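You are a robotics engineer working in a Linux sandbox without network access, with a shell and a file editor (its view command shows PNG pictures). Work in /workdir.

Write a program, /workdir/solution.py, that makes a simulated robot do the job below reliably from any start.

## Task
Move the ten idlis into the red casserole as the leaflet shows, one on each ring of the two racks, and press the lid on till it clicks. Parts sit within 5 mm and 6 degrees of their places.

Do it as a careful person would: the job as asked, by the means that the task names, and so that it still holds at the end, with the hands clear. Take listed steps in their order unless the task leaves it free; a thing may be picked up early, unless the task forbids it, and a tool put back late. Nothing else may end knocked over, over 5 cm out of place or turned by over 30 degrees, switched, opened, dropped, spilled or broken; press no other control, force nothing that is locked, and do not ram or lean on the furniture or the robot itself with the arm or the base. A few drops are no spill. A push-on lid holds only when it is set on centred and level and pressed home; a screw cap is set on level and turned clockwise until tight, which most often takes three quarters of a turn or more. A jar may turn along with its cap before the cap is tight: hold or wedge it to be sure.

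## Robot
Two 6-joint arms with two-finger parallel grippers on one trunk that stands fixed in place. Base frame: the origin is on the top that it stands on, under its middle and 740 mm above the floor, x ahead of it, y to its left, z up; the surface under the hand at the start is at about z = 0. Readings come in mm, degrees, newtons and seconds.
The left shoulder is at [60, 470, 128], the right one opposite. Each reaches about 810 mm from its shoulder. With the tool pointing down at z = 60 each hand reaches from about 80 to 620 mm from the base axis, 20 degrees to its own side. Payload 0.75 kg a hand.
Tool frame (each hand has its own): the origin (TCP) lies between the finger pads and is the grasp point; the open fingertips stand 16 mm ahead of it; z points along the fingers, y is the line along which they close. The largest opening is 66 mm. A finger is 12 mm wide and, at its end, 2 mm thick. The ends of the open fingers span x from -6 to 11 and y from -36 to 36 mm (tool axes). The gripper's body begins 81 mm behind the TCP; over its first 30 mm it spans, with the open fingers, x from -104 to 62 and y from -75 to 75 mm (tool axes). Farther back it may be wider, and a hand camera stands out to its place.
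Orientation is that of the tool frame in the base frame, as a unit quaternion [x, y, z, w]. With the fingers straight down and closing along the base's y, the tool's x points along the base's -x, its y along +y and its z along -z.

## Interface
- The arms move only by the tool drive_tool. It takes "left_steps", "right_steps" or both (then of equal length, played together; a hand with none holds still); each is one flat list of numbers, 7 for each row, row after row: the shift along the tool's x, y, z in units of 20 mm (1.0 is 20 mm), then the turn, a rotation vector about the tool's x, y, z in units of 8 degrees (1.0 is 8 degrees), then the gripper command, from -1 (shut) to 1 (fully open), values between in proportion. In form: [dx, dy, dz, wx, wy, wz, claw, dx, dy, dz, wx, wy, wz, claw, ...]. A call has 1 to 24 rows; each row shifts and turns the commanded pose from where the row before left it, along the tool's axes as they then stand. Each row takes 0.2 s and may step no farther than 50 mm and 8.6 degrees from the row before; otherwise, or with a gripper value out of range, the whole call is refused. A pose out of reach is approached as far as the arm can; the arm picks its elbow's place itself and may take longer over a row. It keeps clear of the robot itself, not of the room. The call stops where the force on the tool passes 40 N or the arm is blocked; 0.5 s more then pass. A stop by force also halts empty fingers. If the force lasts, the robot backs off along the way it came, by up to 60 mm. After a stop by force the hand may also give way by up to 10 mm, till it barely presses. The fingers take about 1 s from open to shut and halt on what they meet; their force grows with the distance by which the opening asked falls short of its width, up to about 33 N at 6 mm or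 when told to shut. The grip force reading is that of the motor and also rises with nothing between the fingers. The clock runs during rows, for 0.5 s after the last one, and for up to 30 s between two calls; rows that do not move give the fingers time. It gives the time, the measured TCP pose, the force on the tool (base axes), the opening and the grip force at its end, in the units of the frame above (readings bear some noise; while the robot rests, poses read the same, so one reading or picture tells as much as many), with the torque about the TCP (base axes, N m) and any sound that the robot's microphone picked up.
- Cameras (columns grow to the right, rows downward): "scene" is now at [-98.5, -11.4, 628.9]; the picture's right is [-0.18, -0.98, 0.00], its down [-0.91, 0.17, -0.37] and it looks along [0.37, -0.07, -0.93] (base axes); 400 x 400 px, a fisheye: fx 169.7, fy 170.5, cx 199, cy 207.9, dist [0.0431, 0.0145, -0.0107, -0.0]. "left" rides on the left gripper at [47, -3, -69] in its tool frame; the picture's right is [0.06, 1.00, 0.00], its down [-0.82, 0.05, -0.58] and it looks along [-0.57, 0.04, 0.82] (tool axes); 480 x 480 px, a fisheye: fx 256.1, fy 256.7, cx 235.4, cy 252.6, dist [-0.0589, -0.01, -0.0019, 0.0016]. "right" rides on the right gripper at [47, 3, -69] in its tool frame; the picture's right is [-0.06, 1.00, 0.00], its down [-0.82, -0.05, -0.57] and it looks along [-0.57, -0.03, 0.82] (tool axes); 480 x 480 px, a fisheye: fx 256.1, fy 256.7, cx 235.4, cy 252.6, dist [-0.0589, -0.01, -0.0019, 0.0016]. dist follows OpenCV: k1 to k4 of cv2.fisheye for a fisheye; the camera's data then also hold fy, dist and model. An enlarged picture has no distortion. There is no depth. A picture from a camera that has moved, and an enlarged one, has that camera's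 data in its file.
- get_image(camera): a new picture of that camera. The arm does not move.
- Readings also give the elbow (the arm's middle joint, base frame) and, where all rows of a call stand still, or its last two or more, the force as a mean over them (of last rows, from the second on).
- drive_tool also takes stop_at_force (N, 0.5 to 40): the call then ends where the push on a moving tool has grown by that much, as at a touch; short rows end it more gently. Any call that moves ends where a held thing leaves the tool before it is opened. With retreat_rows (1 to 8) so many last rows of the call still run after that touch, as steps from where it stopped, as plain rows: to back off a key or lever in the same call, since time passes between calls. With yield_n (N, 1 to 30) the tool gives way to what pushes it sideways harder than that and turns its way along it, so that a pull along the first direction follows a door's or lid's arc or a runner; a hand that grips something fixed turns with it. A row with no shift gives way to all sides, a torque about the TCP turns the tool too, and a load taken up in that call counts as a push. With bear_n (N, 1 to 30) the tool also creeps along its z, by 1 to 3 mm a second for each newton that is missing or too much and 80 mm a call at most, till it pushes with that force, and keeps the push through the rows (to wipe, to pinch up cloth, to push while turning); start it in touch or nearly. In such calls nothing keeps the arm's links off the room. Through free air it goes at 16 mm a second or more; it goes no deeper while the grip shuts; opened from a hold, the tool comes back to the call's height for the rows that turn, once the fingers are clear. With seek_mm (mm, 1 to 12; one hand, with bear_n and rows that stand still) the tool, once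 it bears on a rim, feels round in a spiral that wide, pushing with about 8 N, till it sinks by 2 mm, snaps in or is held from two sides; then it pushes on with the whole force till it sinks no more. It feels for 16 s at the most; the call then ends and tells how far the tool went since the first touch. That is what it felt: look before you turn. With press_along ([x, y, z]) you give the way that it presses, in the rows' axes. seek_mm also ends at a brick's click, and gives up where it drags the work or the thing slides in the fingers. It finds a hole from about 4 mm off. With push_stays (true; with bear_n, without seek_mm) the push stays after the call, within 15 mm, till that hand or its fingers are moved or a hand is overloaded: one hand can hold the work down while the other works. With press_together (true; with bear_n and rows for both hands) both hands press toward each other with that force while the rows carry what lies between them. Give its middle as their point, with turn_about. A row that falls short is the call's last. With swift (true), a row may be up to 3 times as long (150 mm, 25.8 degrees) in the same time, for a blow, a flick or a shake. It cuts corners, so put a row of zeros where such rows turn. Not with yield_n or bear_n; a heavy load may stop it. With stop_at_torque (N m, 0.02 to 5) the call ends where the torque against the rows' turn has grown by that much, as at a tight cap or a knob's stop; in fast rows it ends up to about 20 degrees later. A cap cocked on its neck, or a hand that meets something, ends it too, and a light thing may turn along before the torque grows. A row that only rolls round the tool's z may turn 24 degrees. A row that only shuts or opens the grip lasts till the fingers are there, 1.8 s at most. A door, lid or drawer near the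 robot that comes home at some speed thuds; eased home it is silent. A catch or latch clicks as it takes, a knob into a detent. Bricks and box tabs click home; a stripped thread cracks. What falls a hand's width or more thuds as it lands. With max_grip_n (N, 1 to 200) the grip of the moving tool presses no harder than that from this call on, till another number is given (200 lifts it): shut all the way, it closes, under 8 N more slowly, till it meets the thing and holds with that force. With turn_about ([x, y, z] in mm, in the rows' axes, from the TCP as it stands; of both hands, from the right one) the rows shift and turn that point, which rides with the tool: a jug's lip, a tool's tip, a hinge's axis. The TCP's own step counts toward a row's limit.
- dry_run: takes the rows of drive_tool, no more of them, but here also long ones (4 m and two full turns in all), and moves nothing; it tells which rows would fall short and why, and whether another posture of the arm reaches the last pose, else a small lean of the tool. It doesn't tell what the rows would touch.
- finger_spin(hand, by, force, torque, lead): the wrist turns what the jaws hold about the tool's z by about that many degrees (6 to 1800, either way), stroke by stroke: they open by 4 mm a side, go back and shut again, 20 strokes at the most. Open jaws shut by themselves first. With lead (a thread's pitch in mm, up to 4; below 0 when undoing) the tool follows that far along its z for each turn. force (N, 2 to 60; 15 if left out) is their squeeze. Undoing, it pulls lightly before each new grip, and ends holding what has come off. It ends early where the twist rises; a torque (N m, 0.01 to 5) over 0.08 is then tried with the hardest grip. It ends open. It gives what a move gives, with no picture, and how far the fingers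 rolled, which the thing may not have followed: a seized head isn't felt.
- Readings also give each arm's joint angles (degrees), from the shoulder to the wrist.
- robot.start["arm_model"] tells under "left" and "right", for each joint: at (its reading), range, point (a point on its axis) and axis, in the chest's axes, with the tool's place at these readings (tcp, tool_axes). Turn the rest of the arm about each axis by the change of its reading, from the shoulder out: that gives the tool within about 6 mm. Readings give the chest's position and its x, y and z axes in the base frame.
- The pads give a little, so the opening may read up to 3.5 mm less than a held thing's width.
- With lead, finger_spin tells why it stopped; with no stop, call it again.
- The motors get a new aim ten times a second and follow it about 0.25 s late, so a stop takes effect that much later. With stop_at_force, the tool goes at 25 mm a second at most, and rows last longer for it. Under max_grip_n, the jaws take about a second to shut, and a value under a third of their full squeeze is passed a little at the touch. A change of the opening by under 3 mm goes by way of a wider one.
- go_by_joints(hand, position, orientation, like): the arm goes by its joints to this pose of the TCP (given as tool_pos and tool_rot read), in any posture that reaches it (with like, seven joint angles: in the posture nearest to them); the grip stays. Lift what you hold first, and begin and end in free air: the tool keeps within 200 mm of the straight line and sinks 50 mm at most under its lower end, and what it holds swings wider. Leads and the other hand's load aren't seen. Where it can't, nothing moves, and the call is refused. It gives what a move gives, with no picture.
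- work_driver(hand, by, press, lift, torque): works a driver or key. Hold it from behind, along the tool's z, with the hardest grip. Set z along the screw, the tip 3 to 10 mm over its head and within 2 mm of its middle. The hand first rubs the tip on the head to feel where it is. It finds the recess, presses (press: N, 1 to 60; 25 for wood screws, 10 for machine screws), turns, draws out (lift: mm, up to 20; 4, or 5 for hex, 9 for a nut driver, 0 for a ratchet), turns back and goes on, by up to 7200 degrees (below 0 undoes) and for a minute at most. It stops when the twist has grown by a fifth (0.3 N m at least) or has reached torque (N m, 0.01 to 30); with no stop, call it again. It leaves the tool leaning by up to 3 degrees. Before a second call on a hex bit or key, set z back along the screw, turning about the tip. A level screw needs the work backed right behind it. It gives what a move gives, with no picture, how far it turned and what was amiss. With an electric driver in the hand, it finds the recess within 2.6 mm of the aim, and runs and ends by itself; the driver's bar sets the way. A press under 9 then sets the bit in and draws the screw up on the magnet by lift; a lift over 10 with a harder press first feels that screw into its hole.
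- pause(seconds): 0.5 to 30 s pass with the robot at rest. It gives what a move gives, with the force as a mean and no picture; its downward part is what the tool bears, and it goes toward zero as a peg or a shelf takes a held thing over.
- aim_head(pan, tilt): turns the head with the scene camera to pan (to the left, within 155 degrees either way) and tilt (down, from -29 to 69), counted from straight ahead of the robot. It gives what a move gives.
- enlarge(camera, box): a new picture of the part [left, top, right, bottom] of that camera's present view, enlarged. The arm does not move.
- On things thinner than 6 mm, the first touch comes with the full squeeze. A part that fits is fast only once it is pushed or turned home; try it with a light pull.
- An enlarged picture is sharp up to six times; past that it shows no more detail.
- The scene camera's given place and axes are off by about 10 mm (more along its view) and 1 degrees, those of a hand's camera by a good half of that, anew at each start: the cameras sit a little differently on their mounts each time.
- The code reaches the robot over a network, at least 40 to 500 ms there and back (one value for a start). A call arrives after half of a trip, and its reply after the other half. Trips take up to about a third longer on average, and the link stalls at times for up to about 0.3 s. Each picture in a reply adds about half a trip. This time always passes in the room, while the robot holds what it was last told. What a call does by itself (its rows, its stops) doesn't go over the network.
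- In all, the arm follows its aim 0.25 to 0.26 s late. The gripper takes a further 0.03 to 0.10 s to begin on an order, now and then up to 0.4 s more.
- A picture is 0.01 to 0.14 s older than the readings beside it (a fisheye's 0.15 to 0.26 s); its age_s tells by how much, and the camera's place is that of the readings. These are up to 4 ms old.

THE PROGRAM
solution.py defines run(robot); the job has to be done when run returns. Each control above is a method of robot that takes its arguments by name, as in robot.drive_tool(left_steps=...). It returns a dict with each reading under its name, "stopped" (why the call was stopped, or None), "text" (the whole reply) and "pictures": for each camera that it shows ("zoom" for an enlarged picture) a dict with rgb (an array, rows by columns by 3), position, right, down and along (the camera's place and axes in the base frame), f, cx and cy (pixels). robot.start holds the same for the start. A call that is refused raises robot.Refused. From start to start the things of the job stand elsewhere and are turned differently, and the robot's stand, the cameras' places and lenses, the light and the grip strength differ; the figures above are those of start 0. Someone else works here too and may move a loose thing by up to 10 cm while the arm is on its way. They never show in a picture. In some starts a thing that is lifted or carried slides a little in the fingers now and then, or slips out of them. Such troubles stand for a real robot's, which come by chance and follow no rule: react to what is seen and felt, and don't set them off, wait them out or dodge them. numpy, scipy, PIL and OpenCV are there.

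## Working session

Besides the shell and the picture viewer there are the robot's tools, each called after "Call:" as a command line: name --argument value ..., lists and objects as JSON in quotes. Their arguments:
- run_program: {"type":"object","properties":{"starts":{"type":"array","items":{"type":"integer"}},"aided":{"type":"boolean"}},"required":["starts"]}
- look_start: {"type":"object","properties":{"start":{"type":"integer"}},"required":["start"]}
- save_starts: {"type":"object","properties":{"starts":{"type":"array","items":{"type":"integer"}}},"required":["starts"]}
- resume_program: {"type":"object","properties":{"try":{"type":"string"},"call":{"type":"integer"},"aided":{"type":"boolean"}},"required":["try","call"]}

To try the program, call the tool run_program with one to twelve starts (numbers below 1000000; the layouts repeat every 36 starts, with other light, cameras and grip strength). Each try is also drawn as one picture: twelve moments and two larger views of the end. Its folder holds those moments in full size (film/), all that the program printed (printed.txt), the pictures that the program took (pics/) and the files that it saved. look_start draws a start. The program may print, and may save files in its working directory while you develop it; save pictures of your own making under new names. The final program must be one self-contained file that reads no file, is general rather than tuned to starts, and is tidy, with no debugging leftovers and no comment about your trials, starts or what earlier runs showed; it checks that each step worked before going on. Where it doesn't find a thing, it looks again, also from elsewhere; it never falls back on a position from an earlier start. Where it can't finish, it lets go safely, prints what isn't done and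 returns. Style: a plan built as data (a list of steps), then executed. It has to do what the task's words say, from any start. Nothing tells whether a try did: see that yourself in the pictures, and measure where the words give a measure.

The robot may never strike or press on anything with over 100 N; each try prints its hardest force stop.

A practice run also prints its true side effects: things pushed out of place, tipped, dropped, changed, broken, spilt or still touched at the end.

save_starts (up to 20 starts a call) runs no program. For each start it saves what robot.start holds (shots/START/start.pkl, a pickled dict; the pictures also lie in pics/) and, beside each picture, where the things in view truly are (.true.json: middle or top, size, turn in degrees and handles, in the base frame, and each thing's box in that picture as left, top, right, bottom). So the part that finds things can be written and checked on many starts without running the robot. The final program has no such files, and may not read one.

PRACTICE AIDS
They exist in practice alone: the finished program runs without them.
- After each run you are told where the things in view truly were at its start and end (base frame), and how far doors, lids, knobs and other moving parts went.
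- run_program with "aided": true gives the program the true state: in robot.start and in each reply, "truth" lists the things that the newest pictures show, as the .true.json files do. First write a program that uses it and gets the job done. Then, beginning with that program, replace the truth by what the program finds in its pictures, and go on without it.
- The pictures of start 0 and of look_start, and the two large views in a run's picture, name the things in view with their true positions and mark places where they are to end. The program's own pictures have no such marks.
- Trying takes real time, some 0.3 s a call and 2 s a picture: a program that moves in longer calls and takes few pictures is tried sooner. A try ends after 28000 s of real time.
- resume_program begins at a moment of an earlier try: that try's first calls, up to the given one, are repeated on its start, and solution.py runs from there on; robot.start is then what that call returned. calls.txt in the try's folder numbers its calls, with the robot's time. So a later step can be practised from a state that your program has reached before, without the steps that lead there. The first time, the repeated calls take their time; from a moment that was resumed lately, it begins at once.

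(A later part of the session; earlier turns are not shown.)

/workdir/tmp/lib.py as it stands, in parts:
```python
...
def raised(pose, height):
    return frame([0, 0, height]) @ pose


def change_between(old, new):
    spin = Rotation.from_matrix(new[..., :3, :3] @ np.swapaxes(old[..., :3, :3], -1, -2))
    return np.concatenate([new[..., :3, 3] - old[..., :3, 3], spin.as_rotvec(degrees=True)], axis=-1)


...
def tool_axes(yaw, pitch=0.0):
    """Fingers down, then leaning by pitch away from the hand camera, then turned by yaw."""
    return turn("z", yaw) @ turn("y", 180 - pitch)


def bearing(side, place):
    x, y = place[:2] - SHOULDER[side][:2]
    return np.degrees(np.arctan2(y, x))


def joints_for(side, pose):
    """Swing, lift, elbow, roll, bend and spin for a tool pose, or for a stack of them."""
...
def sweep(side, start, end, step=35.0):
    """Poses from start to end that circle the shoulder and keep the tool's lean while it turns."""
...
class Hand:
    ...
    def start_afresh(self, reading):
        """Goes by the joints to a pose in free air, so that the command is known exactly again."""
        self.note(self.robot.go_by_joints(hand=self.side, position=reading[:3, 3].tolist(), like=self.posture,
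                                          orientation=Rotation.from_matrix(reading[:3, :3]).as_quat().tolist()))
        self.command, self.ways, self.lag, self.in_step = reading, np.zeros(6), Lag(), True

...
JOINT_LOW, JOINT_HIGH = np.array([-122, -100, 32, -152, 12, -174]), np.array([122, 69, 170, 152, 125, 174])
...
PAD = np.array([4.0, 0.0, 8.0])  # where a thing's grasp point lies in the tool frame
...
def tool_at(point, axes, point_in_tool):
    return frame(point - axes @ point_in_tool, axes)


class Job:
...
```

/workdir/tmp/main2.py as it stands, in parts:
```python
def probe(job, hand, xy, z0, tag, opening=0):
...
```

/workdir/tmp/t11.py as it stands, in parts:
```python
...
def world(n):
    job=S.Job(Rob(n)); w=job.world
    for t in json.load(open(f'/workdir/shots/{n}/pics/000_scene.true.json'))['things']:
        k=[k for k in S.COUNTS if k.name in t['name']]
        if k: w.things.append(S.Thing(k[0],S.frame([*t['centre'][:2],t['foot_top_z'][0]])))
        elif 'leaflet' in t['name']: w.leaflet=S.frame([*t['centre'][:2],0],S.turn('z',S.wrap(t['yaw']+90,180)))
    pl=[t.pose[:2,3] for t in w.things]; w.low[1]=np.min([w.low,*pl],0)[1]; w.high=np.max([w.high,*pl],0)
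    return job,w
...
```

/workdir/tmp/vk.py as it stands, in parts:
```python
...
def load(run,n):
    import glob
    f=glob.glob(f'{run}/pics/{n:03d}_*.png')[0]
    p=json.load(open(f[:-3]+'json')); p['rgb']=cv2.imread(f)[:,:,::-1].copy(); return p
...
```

```bash
cd /workdir; cat src/world.py; cat src/geo.py; cat tmp/main.py tmp/dbg.py
```

```text
# ---------------------------------------------------------------- what is where

ON_RING = 3.2  # how far from a ring's middle an idli may be seen and still count as on it


class World:
    """The robot and all that it knows of the things on the table. A thing in a hand is not among them."""

    def __init__(self, robot):
        self.head = Head(robot)
        self.hands = [Hand(robot, side) for side in SHOULDER]
        self.things, self.leaflet = [], None
        self.low, self.high = np.array([130.0, -500.0]), np.array([700.0, 520.0])  # the table, as far as it is known
        self.casserole_in_head = None  # where the head camera last saw it
        self.most_idlis = 0            # that were known at one time
        self.calibrated = False

    def every(self, *kinds):
        return [thing for thing in self.things if thing.kind in kinds]

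    def the(self, kind):
        if not self.every(kind):
            raise Trouble(f"the {kind.name} is not to be seen")
        return self.every(kind)[0]

    def inside(self, thing):
        """Whether a thing lies in or on the casserole."""
        return thing.kind is not CASSEROLE and any(apart(thing.pose, pot.pose) < 113 for pot in self.every(CASSEROLE))

    def outside(self, *kinds):
        return [thing for thing in self.every(*kinds) if not self.inside(thing)]

    def racks_inside(self):
        return sorted(filter(self.inside, self.every(*RACKS)), key=lambda rack: rack.pose[2, 3])

    def seat(self, kind):
        return level(self.the(CASSEROLE).pose, self.the(CASSEROLE).pose[2, 3] + SEAT_HEIGHT[kind])

    def round_casserole(self, radius):
        return [frame(pot.pose[:3, 3] + radius * turn("z", way)[:, 0])
                for pot in self.every(CASSEROLE) for way in (0, -55, 55, -110, 110, 180)]

    def load_of(self, rack):
        """The idlis that lie on a rack, on its rings or not."""
        return [idli for idli in self.every(IDLI)
                if apart(idli.pose, rack.pose) < 100 and -5 < (idli.pose - rack.pose)[2, 3] < 36]

    def off_ring(self, idli, rack):
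        x, y, z = (carry(rack.pose, RINGS) - idli.pose[:3, 3]).T
        return max(np.hypot(x, y).min(), abs(z).min() - 2)

    def astray(self, rack):
        return [idli for idli in self.load_of(rack) if self.off_ring(idli, rack) > 10]

    # ---- what the plan's steps are to bring about

    def is_calibrated(self):
        return self.calibrated

    def is_seated(self, kind):
        for thing in filter(self.inside, self.every(kind)):
            if kind in RACKS and self.bears(kind, 1):
                return True
            return (apart(thing.pose, self.seat(kind)) < 5 and abs(thing.pose - self.seat(kind))[2, 3] < 6
                    and tilt_of(thing.pose) < 3 and (kind is LID or abs(wrap(heading_of(thing.pose), 72)) < 4))
        return False

    def bears(self, kind, count):
        return sum(self.off_ring(idli, rack) < ON_RING
                   for rack in self.every(kind) for idli in self.load_of(rack)) >= count

    def has_clicked(self):
        return any("snap" in sound or "click" in sound for hand in self.hands for sound in hand.sounds)

    # ---- taking in pictures

    def footing(self, thing):
        """The height at which a thing is likely to rest, and how far that is in doubt."""
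        gap = min([apart(thing.pose, plate.pose) for plate in self.every(PLATE)], default=np.inf)
        if thing.kind is not IDLI or gap > 125:
            return 0.0, 0.4
        return (5.0, 1.0) if gap < 85 else (2.0, 3.0)

    def rested(self, view, thing):
        """A pose from a hand's view, drawn toward the thing's footing unless it clearly rests at another height."""
        height, doubt = self.footing(thing)
        off = thing.pose[2, 3] - height
        return slid(view, thing.kind, thing.pose, height + off * (1 if abs(off) > 5 or doubt > 2 else 0.25))

    def relocate(self, thing, pose):
        """Notes a thing's new pose; whatever lies in or on it goes along."""
        load = self.load_of(thing) if thing.kind in RACKS else []
        if thing.kind is CASSEROLE:
            load = list(filter(self.inside, self.things))
        change = pose @ np.linalg.inv(thing.pose)
        for moved in (thing, *load):
            moved.pose = change @ moved.pose

    def is_mirage(self, thing):
        """Whether what looks like an idli is a knob, a rack's ring or a picture on the leaflet."""
        if thing.kind is not IDLI:
            return False
        x, y, _ = carry(np.linalg.inv(self.leaflet), thing.pose[:3, 3]) if self.leaflet is not None else (0, np.inf, 0)
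        return (x > -LEAFLET_DEPTH / 2 and abs(y) < LEAFLET_WIDTH / 2
                or any(apart(thing.pose, other.pose) < other.kind.radius for other in self.outside(LID, *RACKS)))

    def survey(self, view):
        """Takes the things outside the casserole from the head's view. Those that it cannot see are remembered."""
        leaflet = find_leaflet(view)
        self.leaflet = self.leaflet if leaflet is None else leaflet
        for kind, total in COUNTS.items():
            known = self.outside(kind)
            held = [hand for hand in self.hands if hand.held and hand.held.kind is kind]
            count = max(total - len(held) - len(self.every(kind)) + len(known), 0)
            fits = find_things(view, kind, TABLE, TABLE_HALF, count + 2, LEVEL if self.calibrated else ROUGH)
            found = [Thing(kind, stood(view, kind, fit.pose, self.footing(Thing(kind, fit.pose))[0])) for fit in fits]
            found = [thing for thing in found if not self.inside(thing) and not self.is_mirage(thing)]
            if kind is CASSEROLE and found:
                self.casserole_in_head = found[0].pose
                for thing in known:
                    self.relocate(thing, found[0].pose)
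            unseen = [old for old in known if all(apart(old.pose, thing.pose) > kind.radius for thing in found)]
            self.things = [thing for thing in self.things if thing not in known] + (found + unseen)[:count]
        places = [thing.pose[:2, 3] for thing in self.things]
        self.low[1], self.high = np.min([self.low, *places], axis=0)[1], np.max([self.high, *places], axis=0)
        LOG("survey", dict(Counter(thing.name for thing in self.things)), len(found), len(unseen))

    def note(self, found, trusted=()):
        """Gives the known things for those that a view shows. A trusted one keeps its pose unless it shows far off."""
        seen = []
        for thing in found:
            known = [old for old in self.every(thing.kind) if old not in seen
                     and (COUNTS[old.kind] == 1 or np.linalg.norm((old.pose - thing.pose)[:3, 3]) < old.kind.radius + 4)]
            if not known:
                self.things.append(thing)
            elif known[0] not in trusted or apart(known[0].pose, thing.pose) > 6:
                self.relocate(known[0], thing.pose)
            seen.append(known[0] if known else thing)
        return seen

    def take_in(self, view, kind, around, half):
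        """Notes the things of a kind that a hand's view shows near a place, and gives them."""
        found = []
        for fit in find_things(view, kind, around, half, min(COUNTS[kind], 6), UPRIGHT):
            thing = Thing(kind, self.rested(view, Thing(kind, fit.pose)))
            LOG("   saw", kind.name, round(fit.shown, 2), round(fit.matched, 2), fit.pose[:3, 3], OFF(self.head.robot, kind, thing.pose))
            doubtful = self.is_mirage(thing) or self.inside(thing) or fit.shown < 0.8 and apart(thing.pose, around) > 30
            if kind is not IDLI or not doubtful:
                found.append(thing)
        return self.note(found)

    def locate(self, view, thing):
        """Corrects a thing's pose by a hand's view of its place. If it is not there, it is forgotten."""
        if thing.kind in RACKS:
            fit = fit_rack(view, thing.pose, ASKEW, reach=30)
            pose = fit.pose if len(bare_rings(fit)) > 2 else seek_askew(view, thing.kind, thing.pose)
            LOG("   rack", round(fit.shown * fit.matched * 150), bare_rings(fit), fit.pose[:3, 3], tilt_of(fit.pose), OFF(self.head.robot, thing.kind, fit.pose))
            if pose is not None:
                return self.relocate(thing, pose)
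        elif thing.kind is IDLI and self.inside(thing):
            if thing in self.look_over_rack(view, thing):
                return
            raise Trouble("the idli is not to be seen at its place on the rack")
        elif thing in self.take_in(view, thing.kind, thing.pose, 110):
            return
        if thing.kind is not CASSEROLE:
            self.things.remove(thing)
        raise Trouble(f"the {thing.name} is not where it was")

    def look_into(self, view):
        """Notes the casserole's place, and the lid or else the top rack and its idlis, from a view from above."""
        if not self.outside(LID) and self.take_in(view, LID, self.seat(LID), 110):
            return
        self.things = [thing for thing in self.things if thing.kind is not LID or not self.inside(thing)]
        self.locate(view, self.the(CASSEROLE))
        for kind in RACKS:
            pose = None if self.every(kind) else seek_askew(view, kind, self.the(CASSEROLE).pose)
            if pose is not None:
                self.things.append(Thing(kind, pose))
        if self.racks_inside() and self.is_seated(self.racks_inside()[-1].kind):
            self.look_over_rack(view)

    def follow_rack(self, view, rack, reaches=(0,)):
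        """Corrects a seated rack's pose by its holes, and gives the numbers of its bare rings."""
        prior = level(rack.pose, self.seat(rack.kind)[2, 3])
        fit = max((fit_rack(view, prior, SEATED, reach) for reach in reaches), key=lambda fit: fit.matched)
        LOG("   ring", round(fit.shown * fit.matched * 150), bare_rings(fit), change_between(rack.pose, fit.pose), OFF(self.head.robot, rack.kind, fit.pose))
        if bare_rings(fit):
            self.relocate(rack, fit.pose)
        return bare_rings(fit)

    def look_over_rack(self, view, nearest=None):
        """Notes the idlis on the top rack and gives those in view. Only one right below the hand shows exactly."""
        rack = self.racks_inside()[-1]
        bare = self.follow_rack(view, rack, (0,) if nearest else (0, 6))
        face, covered = raised(rack.pose, RACK_THICKNESS), frame(np.delete(carry(rack.pose, RINGS), bare, axis=0))
        found = [Thing(IDLI, fit.pose) for fit in find_things(view, IDLI, face, 90, 6, FLAT, faint_fit, covered)]
        if not nearest and not bare and len(found) == len(RINGS):
            self.relocate(rack, centred_on(rack.pose, found))
        LOG("   found", np.array([self.off_ring(idli, rack) for idli in found]))
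        seen = self.note(found, [idli for idli in self.load_of(rack) if idli is not nearest])
        for idli in self.load_of(rack):
            hidden = any(apart(idli.pose, ring) < 10 for ring in covered)
            if idli not in seen and (not hidden or any(apart(idli.pose, other.pose) < 45 for other in seen)):
                self.things.remove(idli)
        LOG("tier", rack.name, bare, len(seen), np.array([self.off_ring(idli, rack) for idli in self.load_of(rack)]))
        return seen

    def casserole_moved(self):
        """Whether the head camera shows the casserole at another place than it last did."""
        before, view = self.casserole_in_head, self.head.look_at(raised(self.casserole_in_head, 60))
        fit = fit_outline(view, CASSEROLE, before, SEATED * [1, 1, 0.2, 0.2, 0.2, 1], reach=4)
        LOG("   glance", round(fit.matched, 2), apart(fit.pose, before))
        if fit.matched > 0.35 and apart(fit.pose, before) < 3:
            return False
        return any(apart(stood(view, CASSEROLE, fit.pose, 0), before) > 6
                   for fit in find_things(view, CASSEROLE, before, 130, 1, LEVEL))

    # ---- calibration

    def sightings(self, view, things, doubt, turned):
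        """The marks of those things that are near a camera, each sought within doubt of its place."""
        found, by_hand = [], view.camera is not self.head
        for thing in things:
            if by_hand and apart(thing.pose, view.pose) > (200 if doubt > 30 else 330):
                continue
            if by_hand and thing.kind in RACKS:
                fit = fit_rack(view, thing.pose, ROUGH * [2, 2, 2, 4, 4, 1], reach=doubt)
                if fit.shown * fit.matched > 0.4:
                    if thing not in turned:
                        turned.add(thing)
                        thing.pose = frame(thing.pose[:3, 3], turn("z", heading_of(fit.pose)))
                    fifths = round((heading_of(fit.pose) - heading_of(thing.pose)) / 72)
                    found.append((view, thing, fit.marks._replace(points=fit.marks.points @ turn("z", 72 * fifths).T)))
            else:
                found += [(view, thing, fit.marks)
                          for fit in find_things(view, thing.kind, thing.pose, doubt, 1, ROUGH * [1, 1, 2, 2, 2, 1])]
        return found

    def calibrate(self, overview, views):
        """Works out how the arms' readings and the cameras are off, from views of things that have not moved."""
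        before = [copy.copy(thing) for thing in self.things]
        self.things = []
        self.survey(overview)
        steady = [thing for thing in self.every(IDLI, CASSEROLE, LID, *RACKS)
                  if any(old.kind is thing.kind and apart(old.pose, thing.pose) < 4 for old in before)]
        for hand in self.hands:
            own = [view for view in views if view.camera is hand]
            if len(own) < 3:
                raise Trouble(f"the {hand.side} hand has too few things to look at")
            hand.mount = find_mount(hand, own)
        turned = set()
        for doubt in (48, 20, 10):
            for view in views:
                view.camera.place_view(view)
            sightings = [seen for view in (*views, overview) for seen in self.sightings(view, steady, doubt, turned)]
            adjust([self.head, *self.hands], sightings, self.footing)
        for hand in self.hands:
            misses = [np.median(abs(marks.misses(view, thing.pose)))
                      for view, thing, marks in sightings if view.camera is hand]
            LOG("calib", hand.side, len(steady), len(misses), np.median(misses), np.max(misses), hand.errors)
            if len(misses) < 4 or np.median(misses) > 1.0:
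                raise Trouble(f"the {hand.side} camera's pictures do not agree")
        overview.pose = self.head.true_camera(overview.reported, self.head.errors)
        self.things, self.calibrated = [], True
        self.survey(overview)
import copy
import itertools
from collections import Counter
from dataclasses import dataclass
from typing import Callable, NamedTuple

import cv2
import numpy as np
from scipy import ndimage, spatial
from scipy.spatial.transform import Rotation


class Trouble(Exception):
    """A step did not work out; the message says what was seen or felt."""


# ---------------------------------------------------------------- geometry

def turn(axis, degrees):
    angle = np.radians(degrees)
    i = "xyz".index(axis)
    j, k = (i + 1) % 3, (i + 2) % 3
    axes = np.zeros(np.shape(angle) + (3, 3))
    axes[..., i, i] = 1
    axes[..., j, j] = axes[..., k, k] = np.cos(angle)
    axes[..., k, j], axes[..., j, k] = np.sin(angle), -np.sin(angle)
    return axes


def frame(place=(0, 0, 0), axes=np.eye(3)):
    pose = np.zeros(np.broadcast_shapes(np.shape(place)[:-1], np.shape(axes)[:-2]) + (4, 4))
    pose[..., :3, :3], pose[..., :3, 3], pose[..., 3, 3] = axes, place, 1
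    return pose


def carry(pose, points):
    return np.asarray(points, float) @ pose[:3, :3].T + pose[:3, 3]


def nudged(pose, change):
    """The pose shifted by change[:3] (mm) and turned about its origin by change[3:] (degrees)."""
    spin = cv2.Rodrigues(np.radians(np.asarray(change[3:], float)))[0]
    return frame(pose[:3, 3] + change[:3], spin @ pose[:3, :3])


def raised(pose, height):
    return frame([0, 0, height]) @ pose


def change_between(old, new):
    spin = Rotation.from_matrix(new[..., :3, :3] @ np.swapaxes(old[..., :3, :3], -1, -2))
    return np.concatenate([new[..., :3, 3] - old[..., :3, 3], spin.as_rotvec(degrees=True)], axis=-1)


def tilt_of(pose):
    return np.degrees(np.arccos(min(abs(pose[2, 2]), 1)))


def heading_of(pose):
    return np.degrees(np.arctan2(-pose[0, 1], pose[1, 1]))


def level(pose, height):
    """The pose set upright at a height."""
    return frame([*pose[:2, 3], height], turn("z", heading_of(pose)))


def apart(first, second):
    """The level distance between two poses."""
    return np.hypot(*(first[:2, 3] - second[:2, 3]))


def circle(radius, z=0.0, count=120):
    angle = np.arange(count) * 2 * np.pi / count
    return np.c_[radius * np.cos(angle), radius * np.sin(angle), np.full(count, float(z))]


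def unit(vectors):
    return vectors / (np.linalg.norm(vectors, axis=-1, keepdims=True) + 1e-12)


def wrap(degrees, period=360):
    return (degrees + period / 2) % period - period / 2


def trust(misses, noise):
    """Weights for a least-squares fit that pays little heed to outliers."""
    return 1 / (noise**2 + misses**2 / 4)


# ---------------------------------------------------------------- the arms' build

SHOULDER = {"left": np.array([60.0, 470.0, 128.0]), "right": np.array([60.0, -470.0, 128.0])}
UPPER_ARM, UPPER_ARM_SLANT, FOREARM, HAND_LENGTH = 305.9, 11.3, 300.0, 199.7


def tool_axes(yaw, pitch=0.0):
    """Fingers down, then leaning by pitch away from the hand camera, then turned by yaw."""
    return turn("z", yaw) @ turn("y", 180 - pitch)


def bearing(side, place):
    x, y = place[:2] - SHOULDER[side][:2]
    return np.degrees(np.arctan2(y, x))


def joints_for(side, pose):
    """Swing, lift, elbow, roll, bend and spin for a tool pose, or for a stack of them."""
    wrist = pose[..., :3, 3] - HAND_LENGTH * pose[..., :3, 2] - SHOULDER[side]
    span = np.clip(np.linalg.norm(wrist, axis=-1), 10, UPPER_ARM + FOREARM - 1e-3)
    swing = np.degrees(np.arctan2(wrist[..., 1], wrist[..., 0]))
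    lean = np.degrees(np.arctan2(np.hypot(wrist[..., 0], wrist[..., 1]), wrist[..., 2]))
    upper = lean - np.degrees(np.arccos((UPPER_ARM**2 + span**2 - FOREARM**2) / (2 * UPPER_ARM * span)))
    fore = lean + np.degrees(np.arccos((FOREARM**2 + span**2 - UPPER_ARM**2) / (2 * FOREARM * span)))
    rest = turn("y", -fore) @ turn("z", -swing) @ pose[..., :3, :3]
    roll = np.degrees(np.arctan2(rest[..., 1, 2], rest[..., 0, 2]))
    bend = np.degrees(np.arccos(np.clip(rest[..., 2, 2], -1, 1)))
    spin = np.degrees(np.arctan2(rest[..., 2, 1], -rest[..., 2, 0]))
    lift = upper - UPPER_ARM_SLANT
    return np.stack([swing, lift, fore - lift, roll, bend, spin], axis=-1)


def pose_for(side, joints):
    swing, lift, elbow, roll, bend, spin = np.moveaxis(joints, -1, 0)
    upper = turn("z", swing) @ turn("y", lift + UPPER_ARM_SLANT)
    fore = turn("z", swing) @ turn("y", lift + elbow)
    axes = fore @ turn("z", roll) @ turn("y", bend) @ turn("z", spin)
    return frame(SHOULDER[side] + UPPER_ARM * upper[..., 2] + FOREARM * fore[..., 2] + HAND_LENGTH * axes[..., 2], axes)


def sweep(side, start, end, step=35.0):
    """Poses from start to end that circle the shoulder and keep the tool's lean while it turns."""
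    def polar(pose):
        swing, yaw = bearing(side, pose[:3, 3]), heading_of(pose)
        lean = Rotation.from_matrix(tool_axes(yaw).T @ pose[:3, :3]).as_rotvec()
        return np.r_[np.hypot(*(pose[:2, 3] - SHOULDER[side][:2])), swing, pose[2, 3], wrap(yaw - swing), lean]

    def between(count):
        radius, swing, z, yaw, *lean = np.linspace(polar(start), polar(end), count + 1).T
        level = SHOULDER[side][:2] + radius[:, None] * turn("z", swing)[:, :2, 0]
        return frame(np.c_[level, z], tool_axes(swing + yaw) @ Rotation.from_rotvec(np.transpose(lean)).as_matrix())

    sketch = between(8)
    changes = change_between(sketch[:-1], sketch[1:])
    rows = max(np.linalg.norm(changes[:, :3], axis=1).max() / step, np.linalg.norm(changes[:, 3:], axis=1).max() / 7)
    return between(max(1, int(np.ceil(8 * rows))))[1:]


def finger_points(opening):
    """Points on the edges of the two fingers, in the tool frame; one set for each finger."""
    tip = np.array([[x, y, 16] for x in (-1, 4, 9) for y in (0, 2)], float)
    root = np.array([[x, y, -38] for x in (-26, 3, 31) for y in (0, 28)], float)
    rising = [tip + (root - tip) * part for part in (0, 0.07, 0.15, 0.25, 0.37, 0.5, 0.66, 0.83, 1)]
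    finger = np.vstack(rising + [root - [0, 0, back] for back in (11, 22, 33)]) + [0, opening / 2, 0]
    return finger, finger * [1, -1, 1]
_run = run
def run(robot):
    robot = Spy(robot)
    try:
        _run(robot)
    except Exception:
        import traceback; print(traceback.format_exc()[-900:])
    print(NOW(robot), len(robot.calls), 'calls')
    DUMP(robot)


import pickle, time
np.set_printoptions(suppress=True, linewidth=200, precision=1)
_lines = []; LAGS = []; WALL = []; NOTES = []; _spy = []
def LOG(*a):
    _lines.append((f'{len(_spy[0].calls):3d} ' if _spy else '') + ' '.join(f'{x:.2f}' if isinstance(x, float) else str(x) for x in a)); open('log.txt', 'w').write('\n'.join(_lines) + '\n')
_HALF = {'idli': 12, 'small rack': 15.5, 'large rack': 15.5, 'lid': 27, 'casserole': 45, 'steamer plate': 17}
def truths(robot):
    t = getattr(robot, 'truth', None) or []
    if isinstance(t, dict): t = [x for v in t.values() for x in v]
    return t
def OFF(robot, kind, pose):
    c = carry(pose, [0, 0, _HALF[kind.name]])
    d = [c - np.array(t['centre']) for t in truths(robot) if kind.name in t['name']]
    return 'off ' + str(min(d, key=np.linalg.norm)) if d else ''
class Spy:
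    def __init__(self, robot): self._r = robot; self.start = robot.start; self.Refused = robot.Refused; self.calls = []; self.truth = robot.start.get('truth'); _spy.append(self)
    def __getattr__(self, name):
        def call(**k):
            t0 = time.time(); r = getattr(self._r, name)(**k); self.calls.append((name, k, r)); WALL.append((name, t0, time.time()))
            if r.get('truth'): self.truth = r['truth']
            odd = [(x, r[x]) for x in r if not x.startswith(('left_', 'right_', 'chest', 'head', 'time', 'text', 'truth', 'pictures', 'stopped', 'taken')) and 'allow a turn' not in x and 'times;' not in x and 'stops so far' not in x]
            if odd or r.get('stopped'): LOG('ODD', name, r.get('stopped'), odd)
            return r
        return call

def DUMP(robot):
    pickle.dump(LAGS, open('lags.pkl', 'wb')); pickle.dump((WALL, NOTES), open('wall.pkl', 'wb')); pickle.dump((robot.start, robot.calls), open('calls.pkl', 'wb'))
def NOW(robot): return f"t={[r['time'] for _, _, r in robot.calls if 'time' in r][-1]:.0f}" if robot.calls else ''
def START(job): JOBS.append(job); return 'start'
JOBS = []
```

```bash
cd /workdir; ls tmp | head -100; ls runs | tail -30; cat build.sh; cat tmp/m9.py; grep -n "TROUBLE" runs/027_start83/log.txt | head -30
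```

```text
a.png
a1.txt
a2.txt
an1.py
an10.py
an11.py
an12.py
an13.py
an2.py
an3.py
an4.py
an5.py
an6.py
an7.py
an8.py
an9.py
ask_data.py
askew2_027_start80.pkl
askew2_027_start81.pkl
askew2_027_start82.pkl
askew2_027_start84.pkl
askew2_027_start85.pkl
askew_026_start72.pkl
askew_026_start73.pkl
b.png
ba_fBv.pkl
ba_fFGB.pkl
ba_fFv.pkl
ba_fGv.pkl
ba_fv.pkl
ba_v.pkl
boxchk.py
cas100.png
cas150.png
cas235.png
core.py
dbg.py
e1.py
e2.py
e3.py
e4.py
e5.py
e6.py
edit.py
ev.py
exp2.py
exp_main.py
fing.pkl
fit1.pkl
fit10.pkl
fit3.pkl
fit8.pkl
geo_old.py
lib.py
lib018.py
lib019.py
lib020.py
lib022.py
lib023.py
m1.py
m2.py
m3.py
m4.py
m5.py
m6.py
m7.py
m8.py
m9.py
main.py
main1.py
main2.py
main3.py
mont.py
o1.txt
o2.txt
o3.txt
o4.txt
p2.py
pics.py
pl1.pkl
pl2.pkl
prof
replay.py
ring_018_start0.pkl
ring_018_start20.pkl
ring_018_start4.pkl
ringdata.py
rp
sc0.png
sc1.png
sc2.png
seek_019_start0.pkl
seek_019_start12.pkl
seek_019_start14.pkl
seek_019_start2.pkl
seek_019_start20.pkl
seek_019_start27.pkl
seek_019_start4.pkl
seek_019_start6.pkl
seek_rk020_start49.pkl
024_start65
024_start66
024_start68
024_start69
024_start70
024_start71
025_start37
025_start39
025_start41
025_start53
025_start65
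025_start66
025_start68
025_start69
025_start70
025_start71
026_start72
026_start73
026_start74
026_start75
026_start76
026_start77
026_start78
026_start79
027_start80
027_start81
027_start82
027_start83
027_start84
027_start85
#!/bin/sh
cd /workdir && cat src/geo.py src/kinds.py src/view.py src/hand.py src/sight.py src/fallen.py src/calib.py src/world.py src/plan.py src/job.py > tmp/core.py && cat tmp/core.py tmp/dbg.py > tmp/lib.py && cat tmp/lib.py "$1" > solution.py
# development only: lets go of racks and the lid on the way, as a slip would; no idlis
import random
_drive, _carry_to = Hand.drive, Job.carry_to
INJ = dict(armed=None, count=Counter(), rng=None)
def carry_to(self, hand, place):
    rng = INJ['rng'] = INJ['rng'] or random.Random(int(abs(self.robot.start['left_tool_pos'][0]) * 1000 + abs(self.robot.start['right_tool_pos'][1]) * 10))
    kind = hand.held.kind
    if INJ['count'][kind.name] < 2:
        INJ['armed'] = (self.world.the(CASSEROLE).pose, rng.uniform(20, 230))
    try: return _carry_to(self, hand, place)
    finally: INJ['armed'] = None
def drive(self, commands, **options):
    if INJ['armed'] and self.held:
        pot, radius = INJ['armed']
        rows = list(in_rows(self.command, commands))
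        near = [i for i, c in enumerate(rows) if apart(c, pot) < radius] or [len(rows) - 1]
        INJ['armed'] = None; INJ['count'][self.held.name] += 1
        chunk = np.array(rows[:near[0] + 2]); before = np.concatenate([[self.command], chunk[:-1]])
        steps = change_between(before, chunk).reshape(-1, 2, 3) @ before[:, :3, :3] / [[20], [8]]
        claw = np.where(np.arange(len(chunk)) >= near[0], 1, -1)
        flat = np.c_[steps.reshape(-1, 6), claw]
        for k in range(0, len(flat), 24): self.note(self.robot.drive_tool(right_steps=flat[k:k + 24].ravel().tolist()))
        self.command = chunk[-1]
        self.set_opening(FULL_OPENING); self.robot.pause(seconds=1); self.set_opening(0)
        LOG('INJECT', self.held.name, (self.pose - pot)[:3, 3])
        self.in_step = False
        raise Trouble('injected slip')
    return _drive(self, commands, **options)
Hand.drive, Job.carry_to = drive, carry_to
_bears = World.bears
World.bears = lambda self, kind, count: count == 5 or _bears(self, kind, count)
PLAN[:] = [step for step in PLAN if 'idli' not in step.title]
ATTEMPTS = 13
_run = run
def run(robot):
    robot = Spy(robot)
    try:
        _run(robot)
    except Exception:
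        import traceback; print(traceback.format_exc()[-900:])
    print(NOW(robot), len(robot.calls), 'calls')
    DUMP(robot)
20: 49 TROUBLE the small rack is not where it was
25: 59 TROUBLE the right hand has no room to take the small rack
30: 69 TROUBLE the right hand has no room to take the small rack
35: 79 TROUBLE the right hand has no room to take the small rack
40: 89 TROUBLE the right hand has no room to take the small rack
45: 99 TROUBLE the right hand has no room to take the small rack
50:109 TROUBLE the right hand has no room to take the small rack
```

```bash
cd /workdir; ls runs/027_start83 runs/027_start83/film; head -50 runs/027_start83/printed.txt; grep -il "dry_run" tmp/*.py old/*/*.py 2>/dev/null
```

```text
runs/027_start83:
calls.pkl
calls.txt
film
film.png
lags.pkl
log.txt
pics
printed.txt
solution.py
wall.pkl

runs/027_start83/film:
00_0s.png
01_6s.png
02_22s.png
03_38s.png
04_53s.png
05_74s.png
06_92s.png
07_109s.png
08_125s.png
09_140s.png
10_167s.png
11_186s.png
While trying to set the small rack on the casserole's floor: the small rack is not where it was
While trying to set the small rack on the casserole's floor: the right hand has no room to take the small rack
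While trying to set the small rack on the casserole's floor: the right hand has no room to take the small rack
While trying to set the small rack on the casserole's floor: the right hand has no room to take the small rack
While trying to set the small rack on the casserole's floor: the right hand has no room to take the small rack
While trying to set the small rack on the casserole's floor: the right hand has no room to take the small rack
While trying to set the small rack on the casserole's floor: the right hand has no room to take the small rack
Not done: set the small rack on the casserole's floor
Not done: set the large rack on the casserole's ledge
Not done: set the lid on
Not done: press the lid till it clicks
t=185 111 calls
tmp/m5.py
```

```bash
cd /workdir; cat tmp/m5.py; ls runs/027_start83/pics | head -50
```

```text
def run(robot):
    job = Job(robot); out = []
    for hand in job.world.hands: hand.start_afresh(hand.rest)
    def probe(hand, x, y, yaw, pitch):
        low = tool_at(np.array([x, y, 12.0]), tool_axes(bearing(hand.side, np.array([x, y])) + yaw, pitch), PAD)
        high = raised(low, 140)
        if not within_reach(hand, np.array([low, high])).all(): return
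        chunk = np.array([*sweep(hand.side, hand.command, high, 400)[::3], high, *[raised(low, h) for h in (100, 60, 30, 0)]])
        before = np.concatenate([[hand.command], chunk[:-1]])
        steps = change_between(before, chunk).reshape(-1, 2, 3) @ before[:, :3, :3] / [[20], [8]]
        rows = np.c_[steps.reshape(-1, 6), np.ones(len(chunk))]
        try: r = robot.dry_run(**{hand.side + "_steps": rows.ravel().tolist()})["text"]
        except robot.Refused as e: r = "REFUSED " + str(e)
        out.append((hand.side, x, y, yaw, pitch, low, len(chunk), r))
    k = int(abs(robot.start["left_tool_pos"][0]) * 10) % 2
    for yaw in (0, 50, -50, 90, -90, 130, -130, 165):
        for pitch in (0, 15, 32):
            for r in (152, 175, 200, 230):
                for b in (-70, -25):
                    probe(job.left, 60 + r * np.cos(np.radians(b)), 470 + r * np.sin(np.radians(b)), yaw, pitch)
            for x, y in ((70, 90), (100, 20), (75, -90), (130, -30), (70, 150)):
                for hand in job.world.hands: probe(hand, x, y, yaw, pitch)
    pickle.dump(out, open("probe.pkl", "wb")); print(len(out))
000_left.json
000_left.png
000_right.json
000_right.png
000_scene.json
000_scene.png
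005_scene.json
005_scene.png
006_zoom.json
006_zoom.png
007_zoom.json
007_zoom.png
008_zoom.json
008_zoom.png
009_zoom.json
009_zoom.png
012_left.json
012_left.png
015_zoom.json
015_zoom.png
016_left.json
016_left.png
018_zoom.json
018_zoom.png
019_left.json
019_left.png
022_left.json
022_left.png
025_left.json
025_left.png
029_right.json
029_right.png
031_right.json
031_right.png
034_zoom.json
034_zoom.png
035_right.json
035_right.png
039_right.json
039_right.png
041_right.json
041_right.png
044_zoom.json
044_zoom.png
045_zoom.json
045_zoom.png
046_zoom.json
046_zoom.png
047_zoom.json
047_zoom.png
```

```bash
cd /workdir; find . -name "probe.pkl"; python - <<'E'
import pickle,glob,collections
for f in glob.glob('runs/*/probe.pkl'):
    out=pickle.load(open(f,'rb'))
    print(f,len(out))
    import numpy as np
    c=collections.Counter(o[-1][:160] for o in out)
    for k,v in c.most_common(8): print(v,repr(k))
    for o in out:
        if o[0]=='left' and o[2]>200 and 'every' not in o[-1][:80] and 'All' not in o[-1][:30]:
            print(round(np.hypot(o[1]-60,o[2]-470)),o[3],o[4],o[6],o[-1][:200].replace('\n',' '))
E
```

```text
./runs/021_start13/probe.pkl
runs/021_start13/probe.pkl 347
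260 'every row is in reach'
2 "left hand would fall short: row 9 (row 9: the arm would meet the robot's body; short by 18.0 mm and 0.0 degrees; no clear posture reaches the last pose from her"
2 "left hand would fall short: row 9 (row 9: the arm would meet the robot's body; short by 23.0 mm and 0.0 degrees; no clear posture reaches the last pose from her"
2 "left hand would fall short: row 7, 8, 9 (row 7: the arm would meet the robot's body; short by 21.0 mm and 0.0 degrees; no clear posture reaches the last pose fr"
2 "left hand would fall short: row 9, 10, 11 (row 9: the arm would meet the robot's body; short by 19.0 mm and 0.0 degrees; no clear posture reaches the last pose "
1 "left hand would fall short: row 10 (row 10: the arm would meet the robot's body; short by 11.0 mm and 0.0 degrees; no clear posture reaches the last pose from h"
1 "right hand would fall short: row 10 (row 10: the arm would meet the robot's body; short by 14.0 mm and 0.0 degrees; no clear posture reaches the last pose from "
1 "left hand would fall short: row 9 (row 9: the arm would meet the robot's body; short by 14.0 mm and 0.0 degrees; no clear posture reaches the last pose from her"
152 0 15 9 left hand would fall short: row 9 (row 9: the arm would meet the robot's body; short by 14.0 mm and 0.0 degrees; no clear posture reaches the last pose from here; it does with the tool turned by [6.0,
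152 0 15 7 left hand would fall short: row 7 (row 7: the arm would meet the robot's body; short by 13.0 mm and 0.0 degrees; no clear posture reaches the last pose from here; it does with the tool turned by [-5.0
175 0 15 9 left hand would fall short: row 9 (row 9: the arm would meet the robot's body; short by 5.0 mm and 0.0 degrees; no clear posture reaches the last pose from here; it does with the tool turned by [6.0, 
175 0 15 7 left hand would fall short: row 7 (row 7: the arm would meet the robot's body; short by 10.0 mm and 0.0 degrees; no clear posture reaches the last pose from here; it does with the tool turned by [-5.0
152 50 0 6 left hand would fall short: row 5, 6 (row 5: the arm would meet the robot's body; short by 20.0 mm and 0.0 degrees; no clear posture reaches the last pose from here; it does with the tool turned by [1
152 50 0 7 left hand would fall short: row 6, 7 (row 6: the arm would meet the robot's body; short by 22.0 mm and 0.0 degrees; no clear posture reaches the last pose from here; it does with the tool turned by [-
152 50 15 7 left hand would fall short: row 6, 7 (row 6: the arm would meet the robot's body; short by 28.0 mm and 0.0 degrees; no clear posture reaches the last pose from here; it does with the tool turned by [2
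152 50 15 7 left hand would fall short: row 6, 7 (row 6: the arm would meet the robot's body; short by 32.0 mm and 0.0 degrees; no clear posture reaches the last pose from here)
175 50 15 7 left hand would fall short: row 7 (row 7: the arm would meet the robot's body; short by 27.0 mm and 0.0 degrees; no clear posture reaches the last pose from here; it does with the tool turned by [5.0,
175 50 15 7 left hand would fall short: row 7 (row 7: the arm would meet the robot's body; short by 33.0 mm and 0.0 degrees; no clear posture reaches the last pose from here; it does with the tool turned by [-6.0
152 50 32 7 left hand would fall short: row 5, 6, 7 (row 5: the arm would meet the robot's body; short by 5.0 mm and 0.0 degrees; no clear posture reaches the last pose from here)
152 50 32 7 left hand would fall short: row 5, 6, 7 (row 5: the arm would meet the robot's body; short by 9.0 mm and 0.0 degrees; no clear posture reaches the last pose from here)
175 50 32 7 left hand would fall short: row 6, 7 (row 6: the arm would meet the robot's body; short by 12.0 mm and 0.0 degrees; no clear posture reaches the last pose from here; it does with the tool turned by [1
175 50 32 7 left hand would fall short: row 6, 7 (row 6: the arm would meet the robot's body; short by 19.0 mm and 0.0 degrees; no clear posture reaches the last pose from here; it does with the tool turned by [7
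200 50 32 7 left hand would fall short: row 7 (row 7: the arm would meet the robot's body; short by 11.0 mm and 0.0 degrees; no clear posture reaches the last pose from here; it does with the tool turned by [-6.0
152 -50 0 11 left hand would fall short: row 10, 11 (row 10: the arm would meet the robot's body; short by 12.0 mm and 0.0 degrees; no clear posture reaches the last pose from here; it does with the tool turned by
152 -50 0 9 left hand would fall short: row 7, 8, 9 (row 7: the arm would meet the robot's body; short by 5.0 mm and 0.0 degrees; no clear posture reaches the last pose from here; it does with the tool turned by 
175 -50 0 9 left hand would fall short: row 9 (row 9: the arm would meet the robot's body; short by 18.0 mm and 0.0 degrees; no clear posture reaches the last pose from here; it does with the tool turned by [-4.0
152 -50 15 11 left hand would fall short: row 10, 11 (row 10: the arm would meet the robot's body; short by 23.0 mm and 0.0 degrees; no clear posture reaches the last pose from here; it does with the tool turned by
152 -50 15 9 left hand would fall short: row 7, 8, 9 (row 7: the arm would meet the robot's body; short by 9.0 mm and 0.0 degrees; no clear posture reaches the last pose from here)
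175 -50 15 9 left hand would fall short: row 8, 9 (row 8: the arm would meet the robot's body; short by 5.0 mm and 0.0 degrees; no clear posture reaches the last pose from here; it does with the tool turned by [8.
152 -50 32 11 left hand would fall short: row 10, 11 (row 10: the arm would meet the robot's body; short by 31.0 mm and 0.0 degrees; no clear posture reaches the last pose from here)
152 -50 32 9 left hand would fall short: row 7, 8, 9 (row 7: the arm would meet the robot's body; short by 11.0 mm and 0.0 degrees; no clear posture reaches the last pose from here)
175 -50 32 11 left hand would fall short: row 10, 11 (row 10: the arm would meet the robot's body; short by 10.0 mm and 0.0 degrees; no clear posture reaches the last pose from here; it does with the tool turned by
175 -50 32 9 left hand would fall short: row 8, 9 (row 8: the arm would meet the robot's body; short by 20.0 mm and 0.0 degrees; no clear posture reaches the last pose from here; it does with the tool turned by [-
200 -50 32 9 left hand would fall short: row 9 (row 9: the arm would meet the robot's body; short by 10.0 mm and 0.0 degrees; no clear posture reaches the last pose from here; it does with the tool turned by [-3.0
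152 90 0 6 left hand would fall short: row 5, 6 (row 5: the arm would meet the robot's body; short by 28.0 mm and 0.0 degrees; no clear posture reaches the last pose from here; it does with the tool turned by [1
152 90 0 9 left hand would fall short: row 7, 8, 9 (row 7: the arm would meet the robot's body; short by 20.0 mm and 0.0 degrees; no clear posture reaches the last pose from here)
175 90 0 9 left hand would fall short: row 9 (row 9: the arm would meet the robot's body; short by 23.0 mm and 0.0 degrees; no clear posture reaches the last pose from here; it does with the tool turned by [-5.0
152 90 15 7 left hand would fall short: row 6, 7 (row 6: the arm would meet the robot's body; short by 23.0 mm and 0.0 degrees; no clear posture reaches the last pose from here; it does with the tool turned by [1
152 90 15 9 left hand would fall short: row 7, 8, 9 (row 7: the arm would meet the robot's body; short by 21.0 mm and 0.0 degrees; no clear posture reaches the last pose from here)
175 90 15 7 left hand would fall short: row 7 (row 7: the arm would meet the robot's body; short by 4.0 mm and 0.0 degrees; no clear posture reaches the last pose from here; it does with the tool turned by [-5.0,
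175 90 15 9 left hand would fall short: row 9 (row 9: the arm would meet the robot's body; short by 11.0 mm and 0.0 degrees; no clear posture reaches the last pose from here; it does with the tool turned by [-5.0
152 90 32 7 left hand would fall short: row 6, 7 (row 6: the arm would meet the robot's body; short by 30.0 mm and 0.0 degrees; no clear posture reaches the last pose from here; it does with the tool turned by [1
152 90 32 9 left hand would fall short: row 7, 8, 9 (row 7: the arm would meet the robot's body; short by 21.0 mm and 0.0 degrees; no clear posture reaches the last pose from here)
175 90 32 7 left hand would fall short: row 7 (row 7: the arm would meet the robot's body; short by 12.0 mm and 0.0 degrees; no clear posture reaches the last pose from here; it does with the tool turned by [5.0,
175 90 32 9 left hand would fall short: row 9 (row 9: the arm would meet the robot's body; short by 23.0 mm and 0.0 degrees; no clear posture reaches the last pose from here; it does with the tool turned by [-6.0
152 -90 0 13 left hand would fall short: row 12, 13 (row 12: the arm would meet the robot's body; short by 25.0 mm and 0.0 degrees; no clear posture reaches the last pose from here; it does with the tool turned by
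152 -90 0 11 left hand would fall short: row 9, 10, 11 (row 9: the arm would meet the robot's body; short by 19.0 mm and 0.0 degrees; no clear posture reaches the last pose from here)
175 -90 0 11 left hand would fall short: row 11 (row 11: the arm would meet the robot's body; short by 21.0 mm and 0.0 degrees; no clear posture reaches the last pose from here; it does with the tool turned by [6.
152 -90 15 13 left hand would fall short: row 12, 13 (row 12: the arm would meet the robot's body; short by 29.0 mm and 0.0 degrees; no clear posture reaches the last pose from here; it does with the tool turned by
152 -90 15 11 left hand would fall short: row 9, 10, 11 (row 9: the arm would meet the robot's body; short by 19.0 mm and 0.0 degrees; no clear posture reaches the last pose from here)
175 -90 15 11 left hand would fall short: row 11 (row 11: the arm would meet the robot's body; short by 22.0 mm and 0.0 degrees; no clear posture reaches the last pose from here; it does with the tool turned by [6.
152 -90 32 13 left hand would fall short: row 11, 12, 13 (row 11: the arm would meet the robot's body; short by 4.0 mm and 0.0 degrees; no clear posture reaches the last pose from here; it does with the tool turned
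152 -90 32 11 left hand would fall short: row 9, 10, 11 (row 9: the arm would meet the robot's body; short by 22.0 mm and 0.0 degrees; no clear posture reaches the last pose from here)
175 -90 32 13 left hand would fall short: row 13 (row 13: the arm would meet the robot's body; short by 10.0 mm and 0.0 degrees; no clear posture reaches the last pose from here; it does with the tool turned by [12
175 -90 32 11 left hand would fall short: row 11 (row 11: the arm would meet the robot's body; short by 15.0 mm and 0.0 degrees; no clear posture reaches the last pose from here; it does with the tool turned by [5.
175 130 0 11 left hand would fall short: row 11 (row 11: the arm would meet the robot's body; short by 30.0 mm and 0.0 degrees; no clear posture reaches the last pose from here; it does with the tool turned by [-4
152 130 15 8 left hand would fall short: row 7, 8 (row 7: the arm would meet the robot's body; short by 6.0 mm and 0.0 degrees; no clear posture reaches the last pose from here; it does with the tool turned by [7.
152 130 15 11 left hand would fall short: row 9, 10, 11 (row 9: the arm would meet the robot's body; short by 5.0 mm and 0.0 degrees; no clear posture reaches the last pose from here; it does with the tool turned b
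152 130 32 11 left hand would fall short: row 10, 11 (row 10: the arm would meet the robot's body; short by 24.0 mm and 0.0 degrees; no clear posture reaches the last pose from here; it does with the tool turned by
175 -130 0 13 left hand would fall short: row 13 (row 13: the arm would meet the robot's body; short by 19.0 mm and 0.0 degrees; no clear posture reaches the last pose from here; it does with the tool turned by [14
152 -130 15 15 left hand would fall short: row 14, 15 (row 14: the arm would meet the robot's body; short by 15.0 mm and 0.0 degrees; no clear posture reaches the last pose from here; it does with the tool turned by
152 -130 15 13 left hand would fall short: row 12, 13 (row 12: the arm would meet the robot's body; short by 20.0 mm and 0.0 degrees; no clear posture reaches the last pose from here; it does with the tool turned by
```

```bash
cd /workdir; cat > tmp/m10.py <<'E'
def run(robot):
    job = Job(robot); out = []
    for hand in job.world.hands: hand.start_afresh(hand.rest)
    def probe(hand, x, y, yaw, pitch):
        low = tool_at(np.array([x, y, 18.0]), tool_axes(bearing(hand.side, np.array([x, y])) + yaw, pitch), PAD)
        high = raised(low, 160)
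        j = joints_for(hand.side, np.array([low, raised(low, 60)]))
        if not ((j > JOINT_LOW) & (j < JOINT_HIGH)).all(): return
        chunk = np.array([*sweep(hand.side, hand.command, high, 400)[::3], high, *[raised(low, h) for h in (100, 60, 30, 0)]])
        before = np.concatenate([[hand.command], chunk[:-1]])
        steps = change_between(before, chunk).reshape(-1, 2, 3) @ before[:, :3, :3] / [[20], [8]]
        rows = np.c_[steps.reshape(-1, 6), np.ones(len(chunk))]
        try: r = robot.dry_run(**{hand.side + "_steps": rows.ravel().tolist()})["text"]
        except robot.Refused as e: r = "REFUSED " + str(e)
        out.append((hand.side, x, y, yaw, pitch, low, len(chunk), r))
    for yaw in (0, 20, -20, 40, -40, 90, -90, 140, -140, 165, -165):
        for pitch in (-15, -5, 5, 17, 30, 45):
            for r in (90, 105, 120, 135, 150):
                b = 40
                probe(job.right, 60 + r * np.cos(np.radians(b)), -470 + r * np.sin(np.radians(b)), yaw, pitch)
    pickle.dump(out, open("probe.pkl", "wb")); print(len(out))
E
./build.sh tmp/m10.py; rm -f runs/027_start8[0124-5]/calls.pkl; df -h . | tail -1
```

```text
/dev/vda        252G  4.0G   78G   5% /
```

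Call:
run_program --starts '[83]' --aided true

```text
start 83: the program ran to its end; ended at 89 s after 251 calls; force stops 0; side effects: none; picture: runs/028_start83/film.png
truly, at the start (base frame, mm): red casserole middle [350.0, -150.0, 45.0], turned -90.0 degrees; small rack middle [238.0, -397.0, 16.0], turned -91.0 degrees; small idli middle [154.0, -122.0, 12.0], turned 88.0 degrees; small idli middle [241.0, 271.0, 12.0], turned -85.0 degrees; small idli middle [137.0, 174.0, 12.0], turned -53.0 degrees; small idli middle [476.0, 81.0, 12.0], turned -159.0 degrees; small idli middle [525.0, -234.0, 12.0], turned 62.0 degrees; large rack middle [633.0, -516.0, 16.0], turned -4.0 degrees; small idli middle [343.0, 289.0, 12.0], turned -161.0 degrees; small idli middle [618.0, 381.0, 12.0], turned 152.0 degrees; small idli middle [402.0, 400.0, 12.0], turned -112.0 degrees; small idli middle [642.0, 203.0, 12.0], turned -103.0 degrees; small idli middle [527.0, -27.0, 12.0], turned 88.0 degrees; red lid middle [312.0, -665.0, 27.0], turned -96.0 degrees; muslin-lined steamer plate middle [315.0, 105.0, 17.0], turned -90.0 degrees; muslin-lined steamer plate middle [505.0, 235.0, 17.0], turned -90.0 degrees
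truly, at the end (base frame, mm): red casserole middle [350.0, -150.0, 45.0], turned -90.0 degrees; small rack middle [238.0, -397.0, 16.0], turned -91.0 degrees; small idli middle [154.0, -122.0, 12.0], turned 88.0 degrees; small idli middle [241.0, 271.0, 12.0], turned -85.0 degrees; small idli middle [137.0, 174.0, 12.0], turned -53.0 degrees; small idli middle [476.0, 81.0, 12.0], turned -159.0 degrees; large rack middle [633.0, -516.0, 16.0], turned -4.0 degrees; small idli middle [343.0, 289.0, 12.0], turned -161.0 degrees; small idli middle [618.0, 381.0, 12.0], turned 152.0 degrees; small idli middle [402.0, 400.0, 12.0], turned -112.0 degrees; small idli middle [642.0, 203.0, 12.0], turned -103.0 degrees; small idli middle [527.0, -27.0, 12.0], turned 88.0 degrees; red lid middle [312.0, -665.0, 27.0], turned -96.0 degrees; muslin-lined steamer plate middle [505.0, 235.0, 17.0], turned -90.0 degrees; muslin-lined steamer plate middle [315.0, 105.0, 17.0], turned -90.0 degrees
249
```

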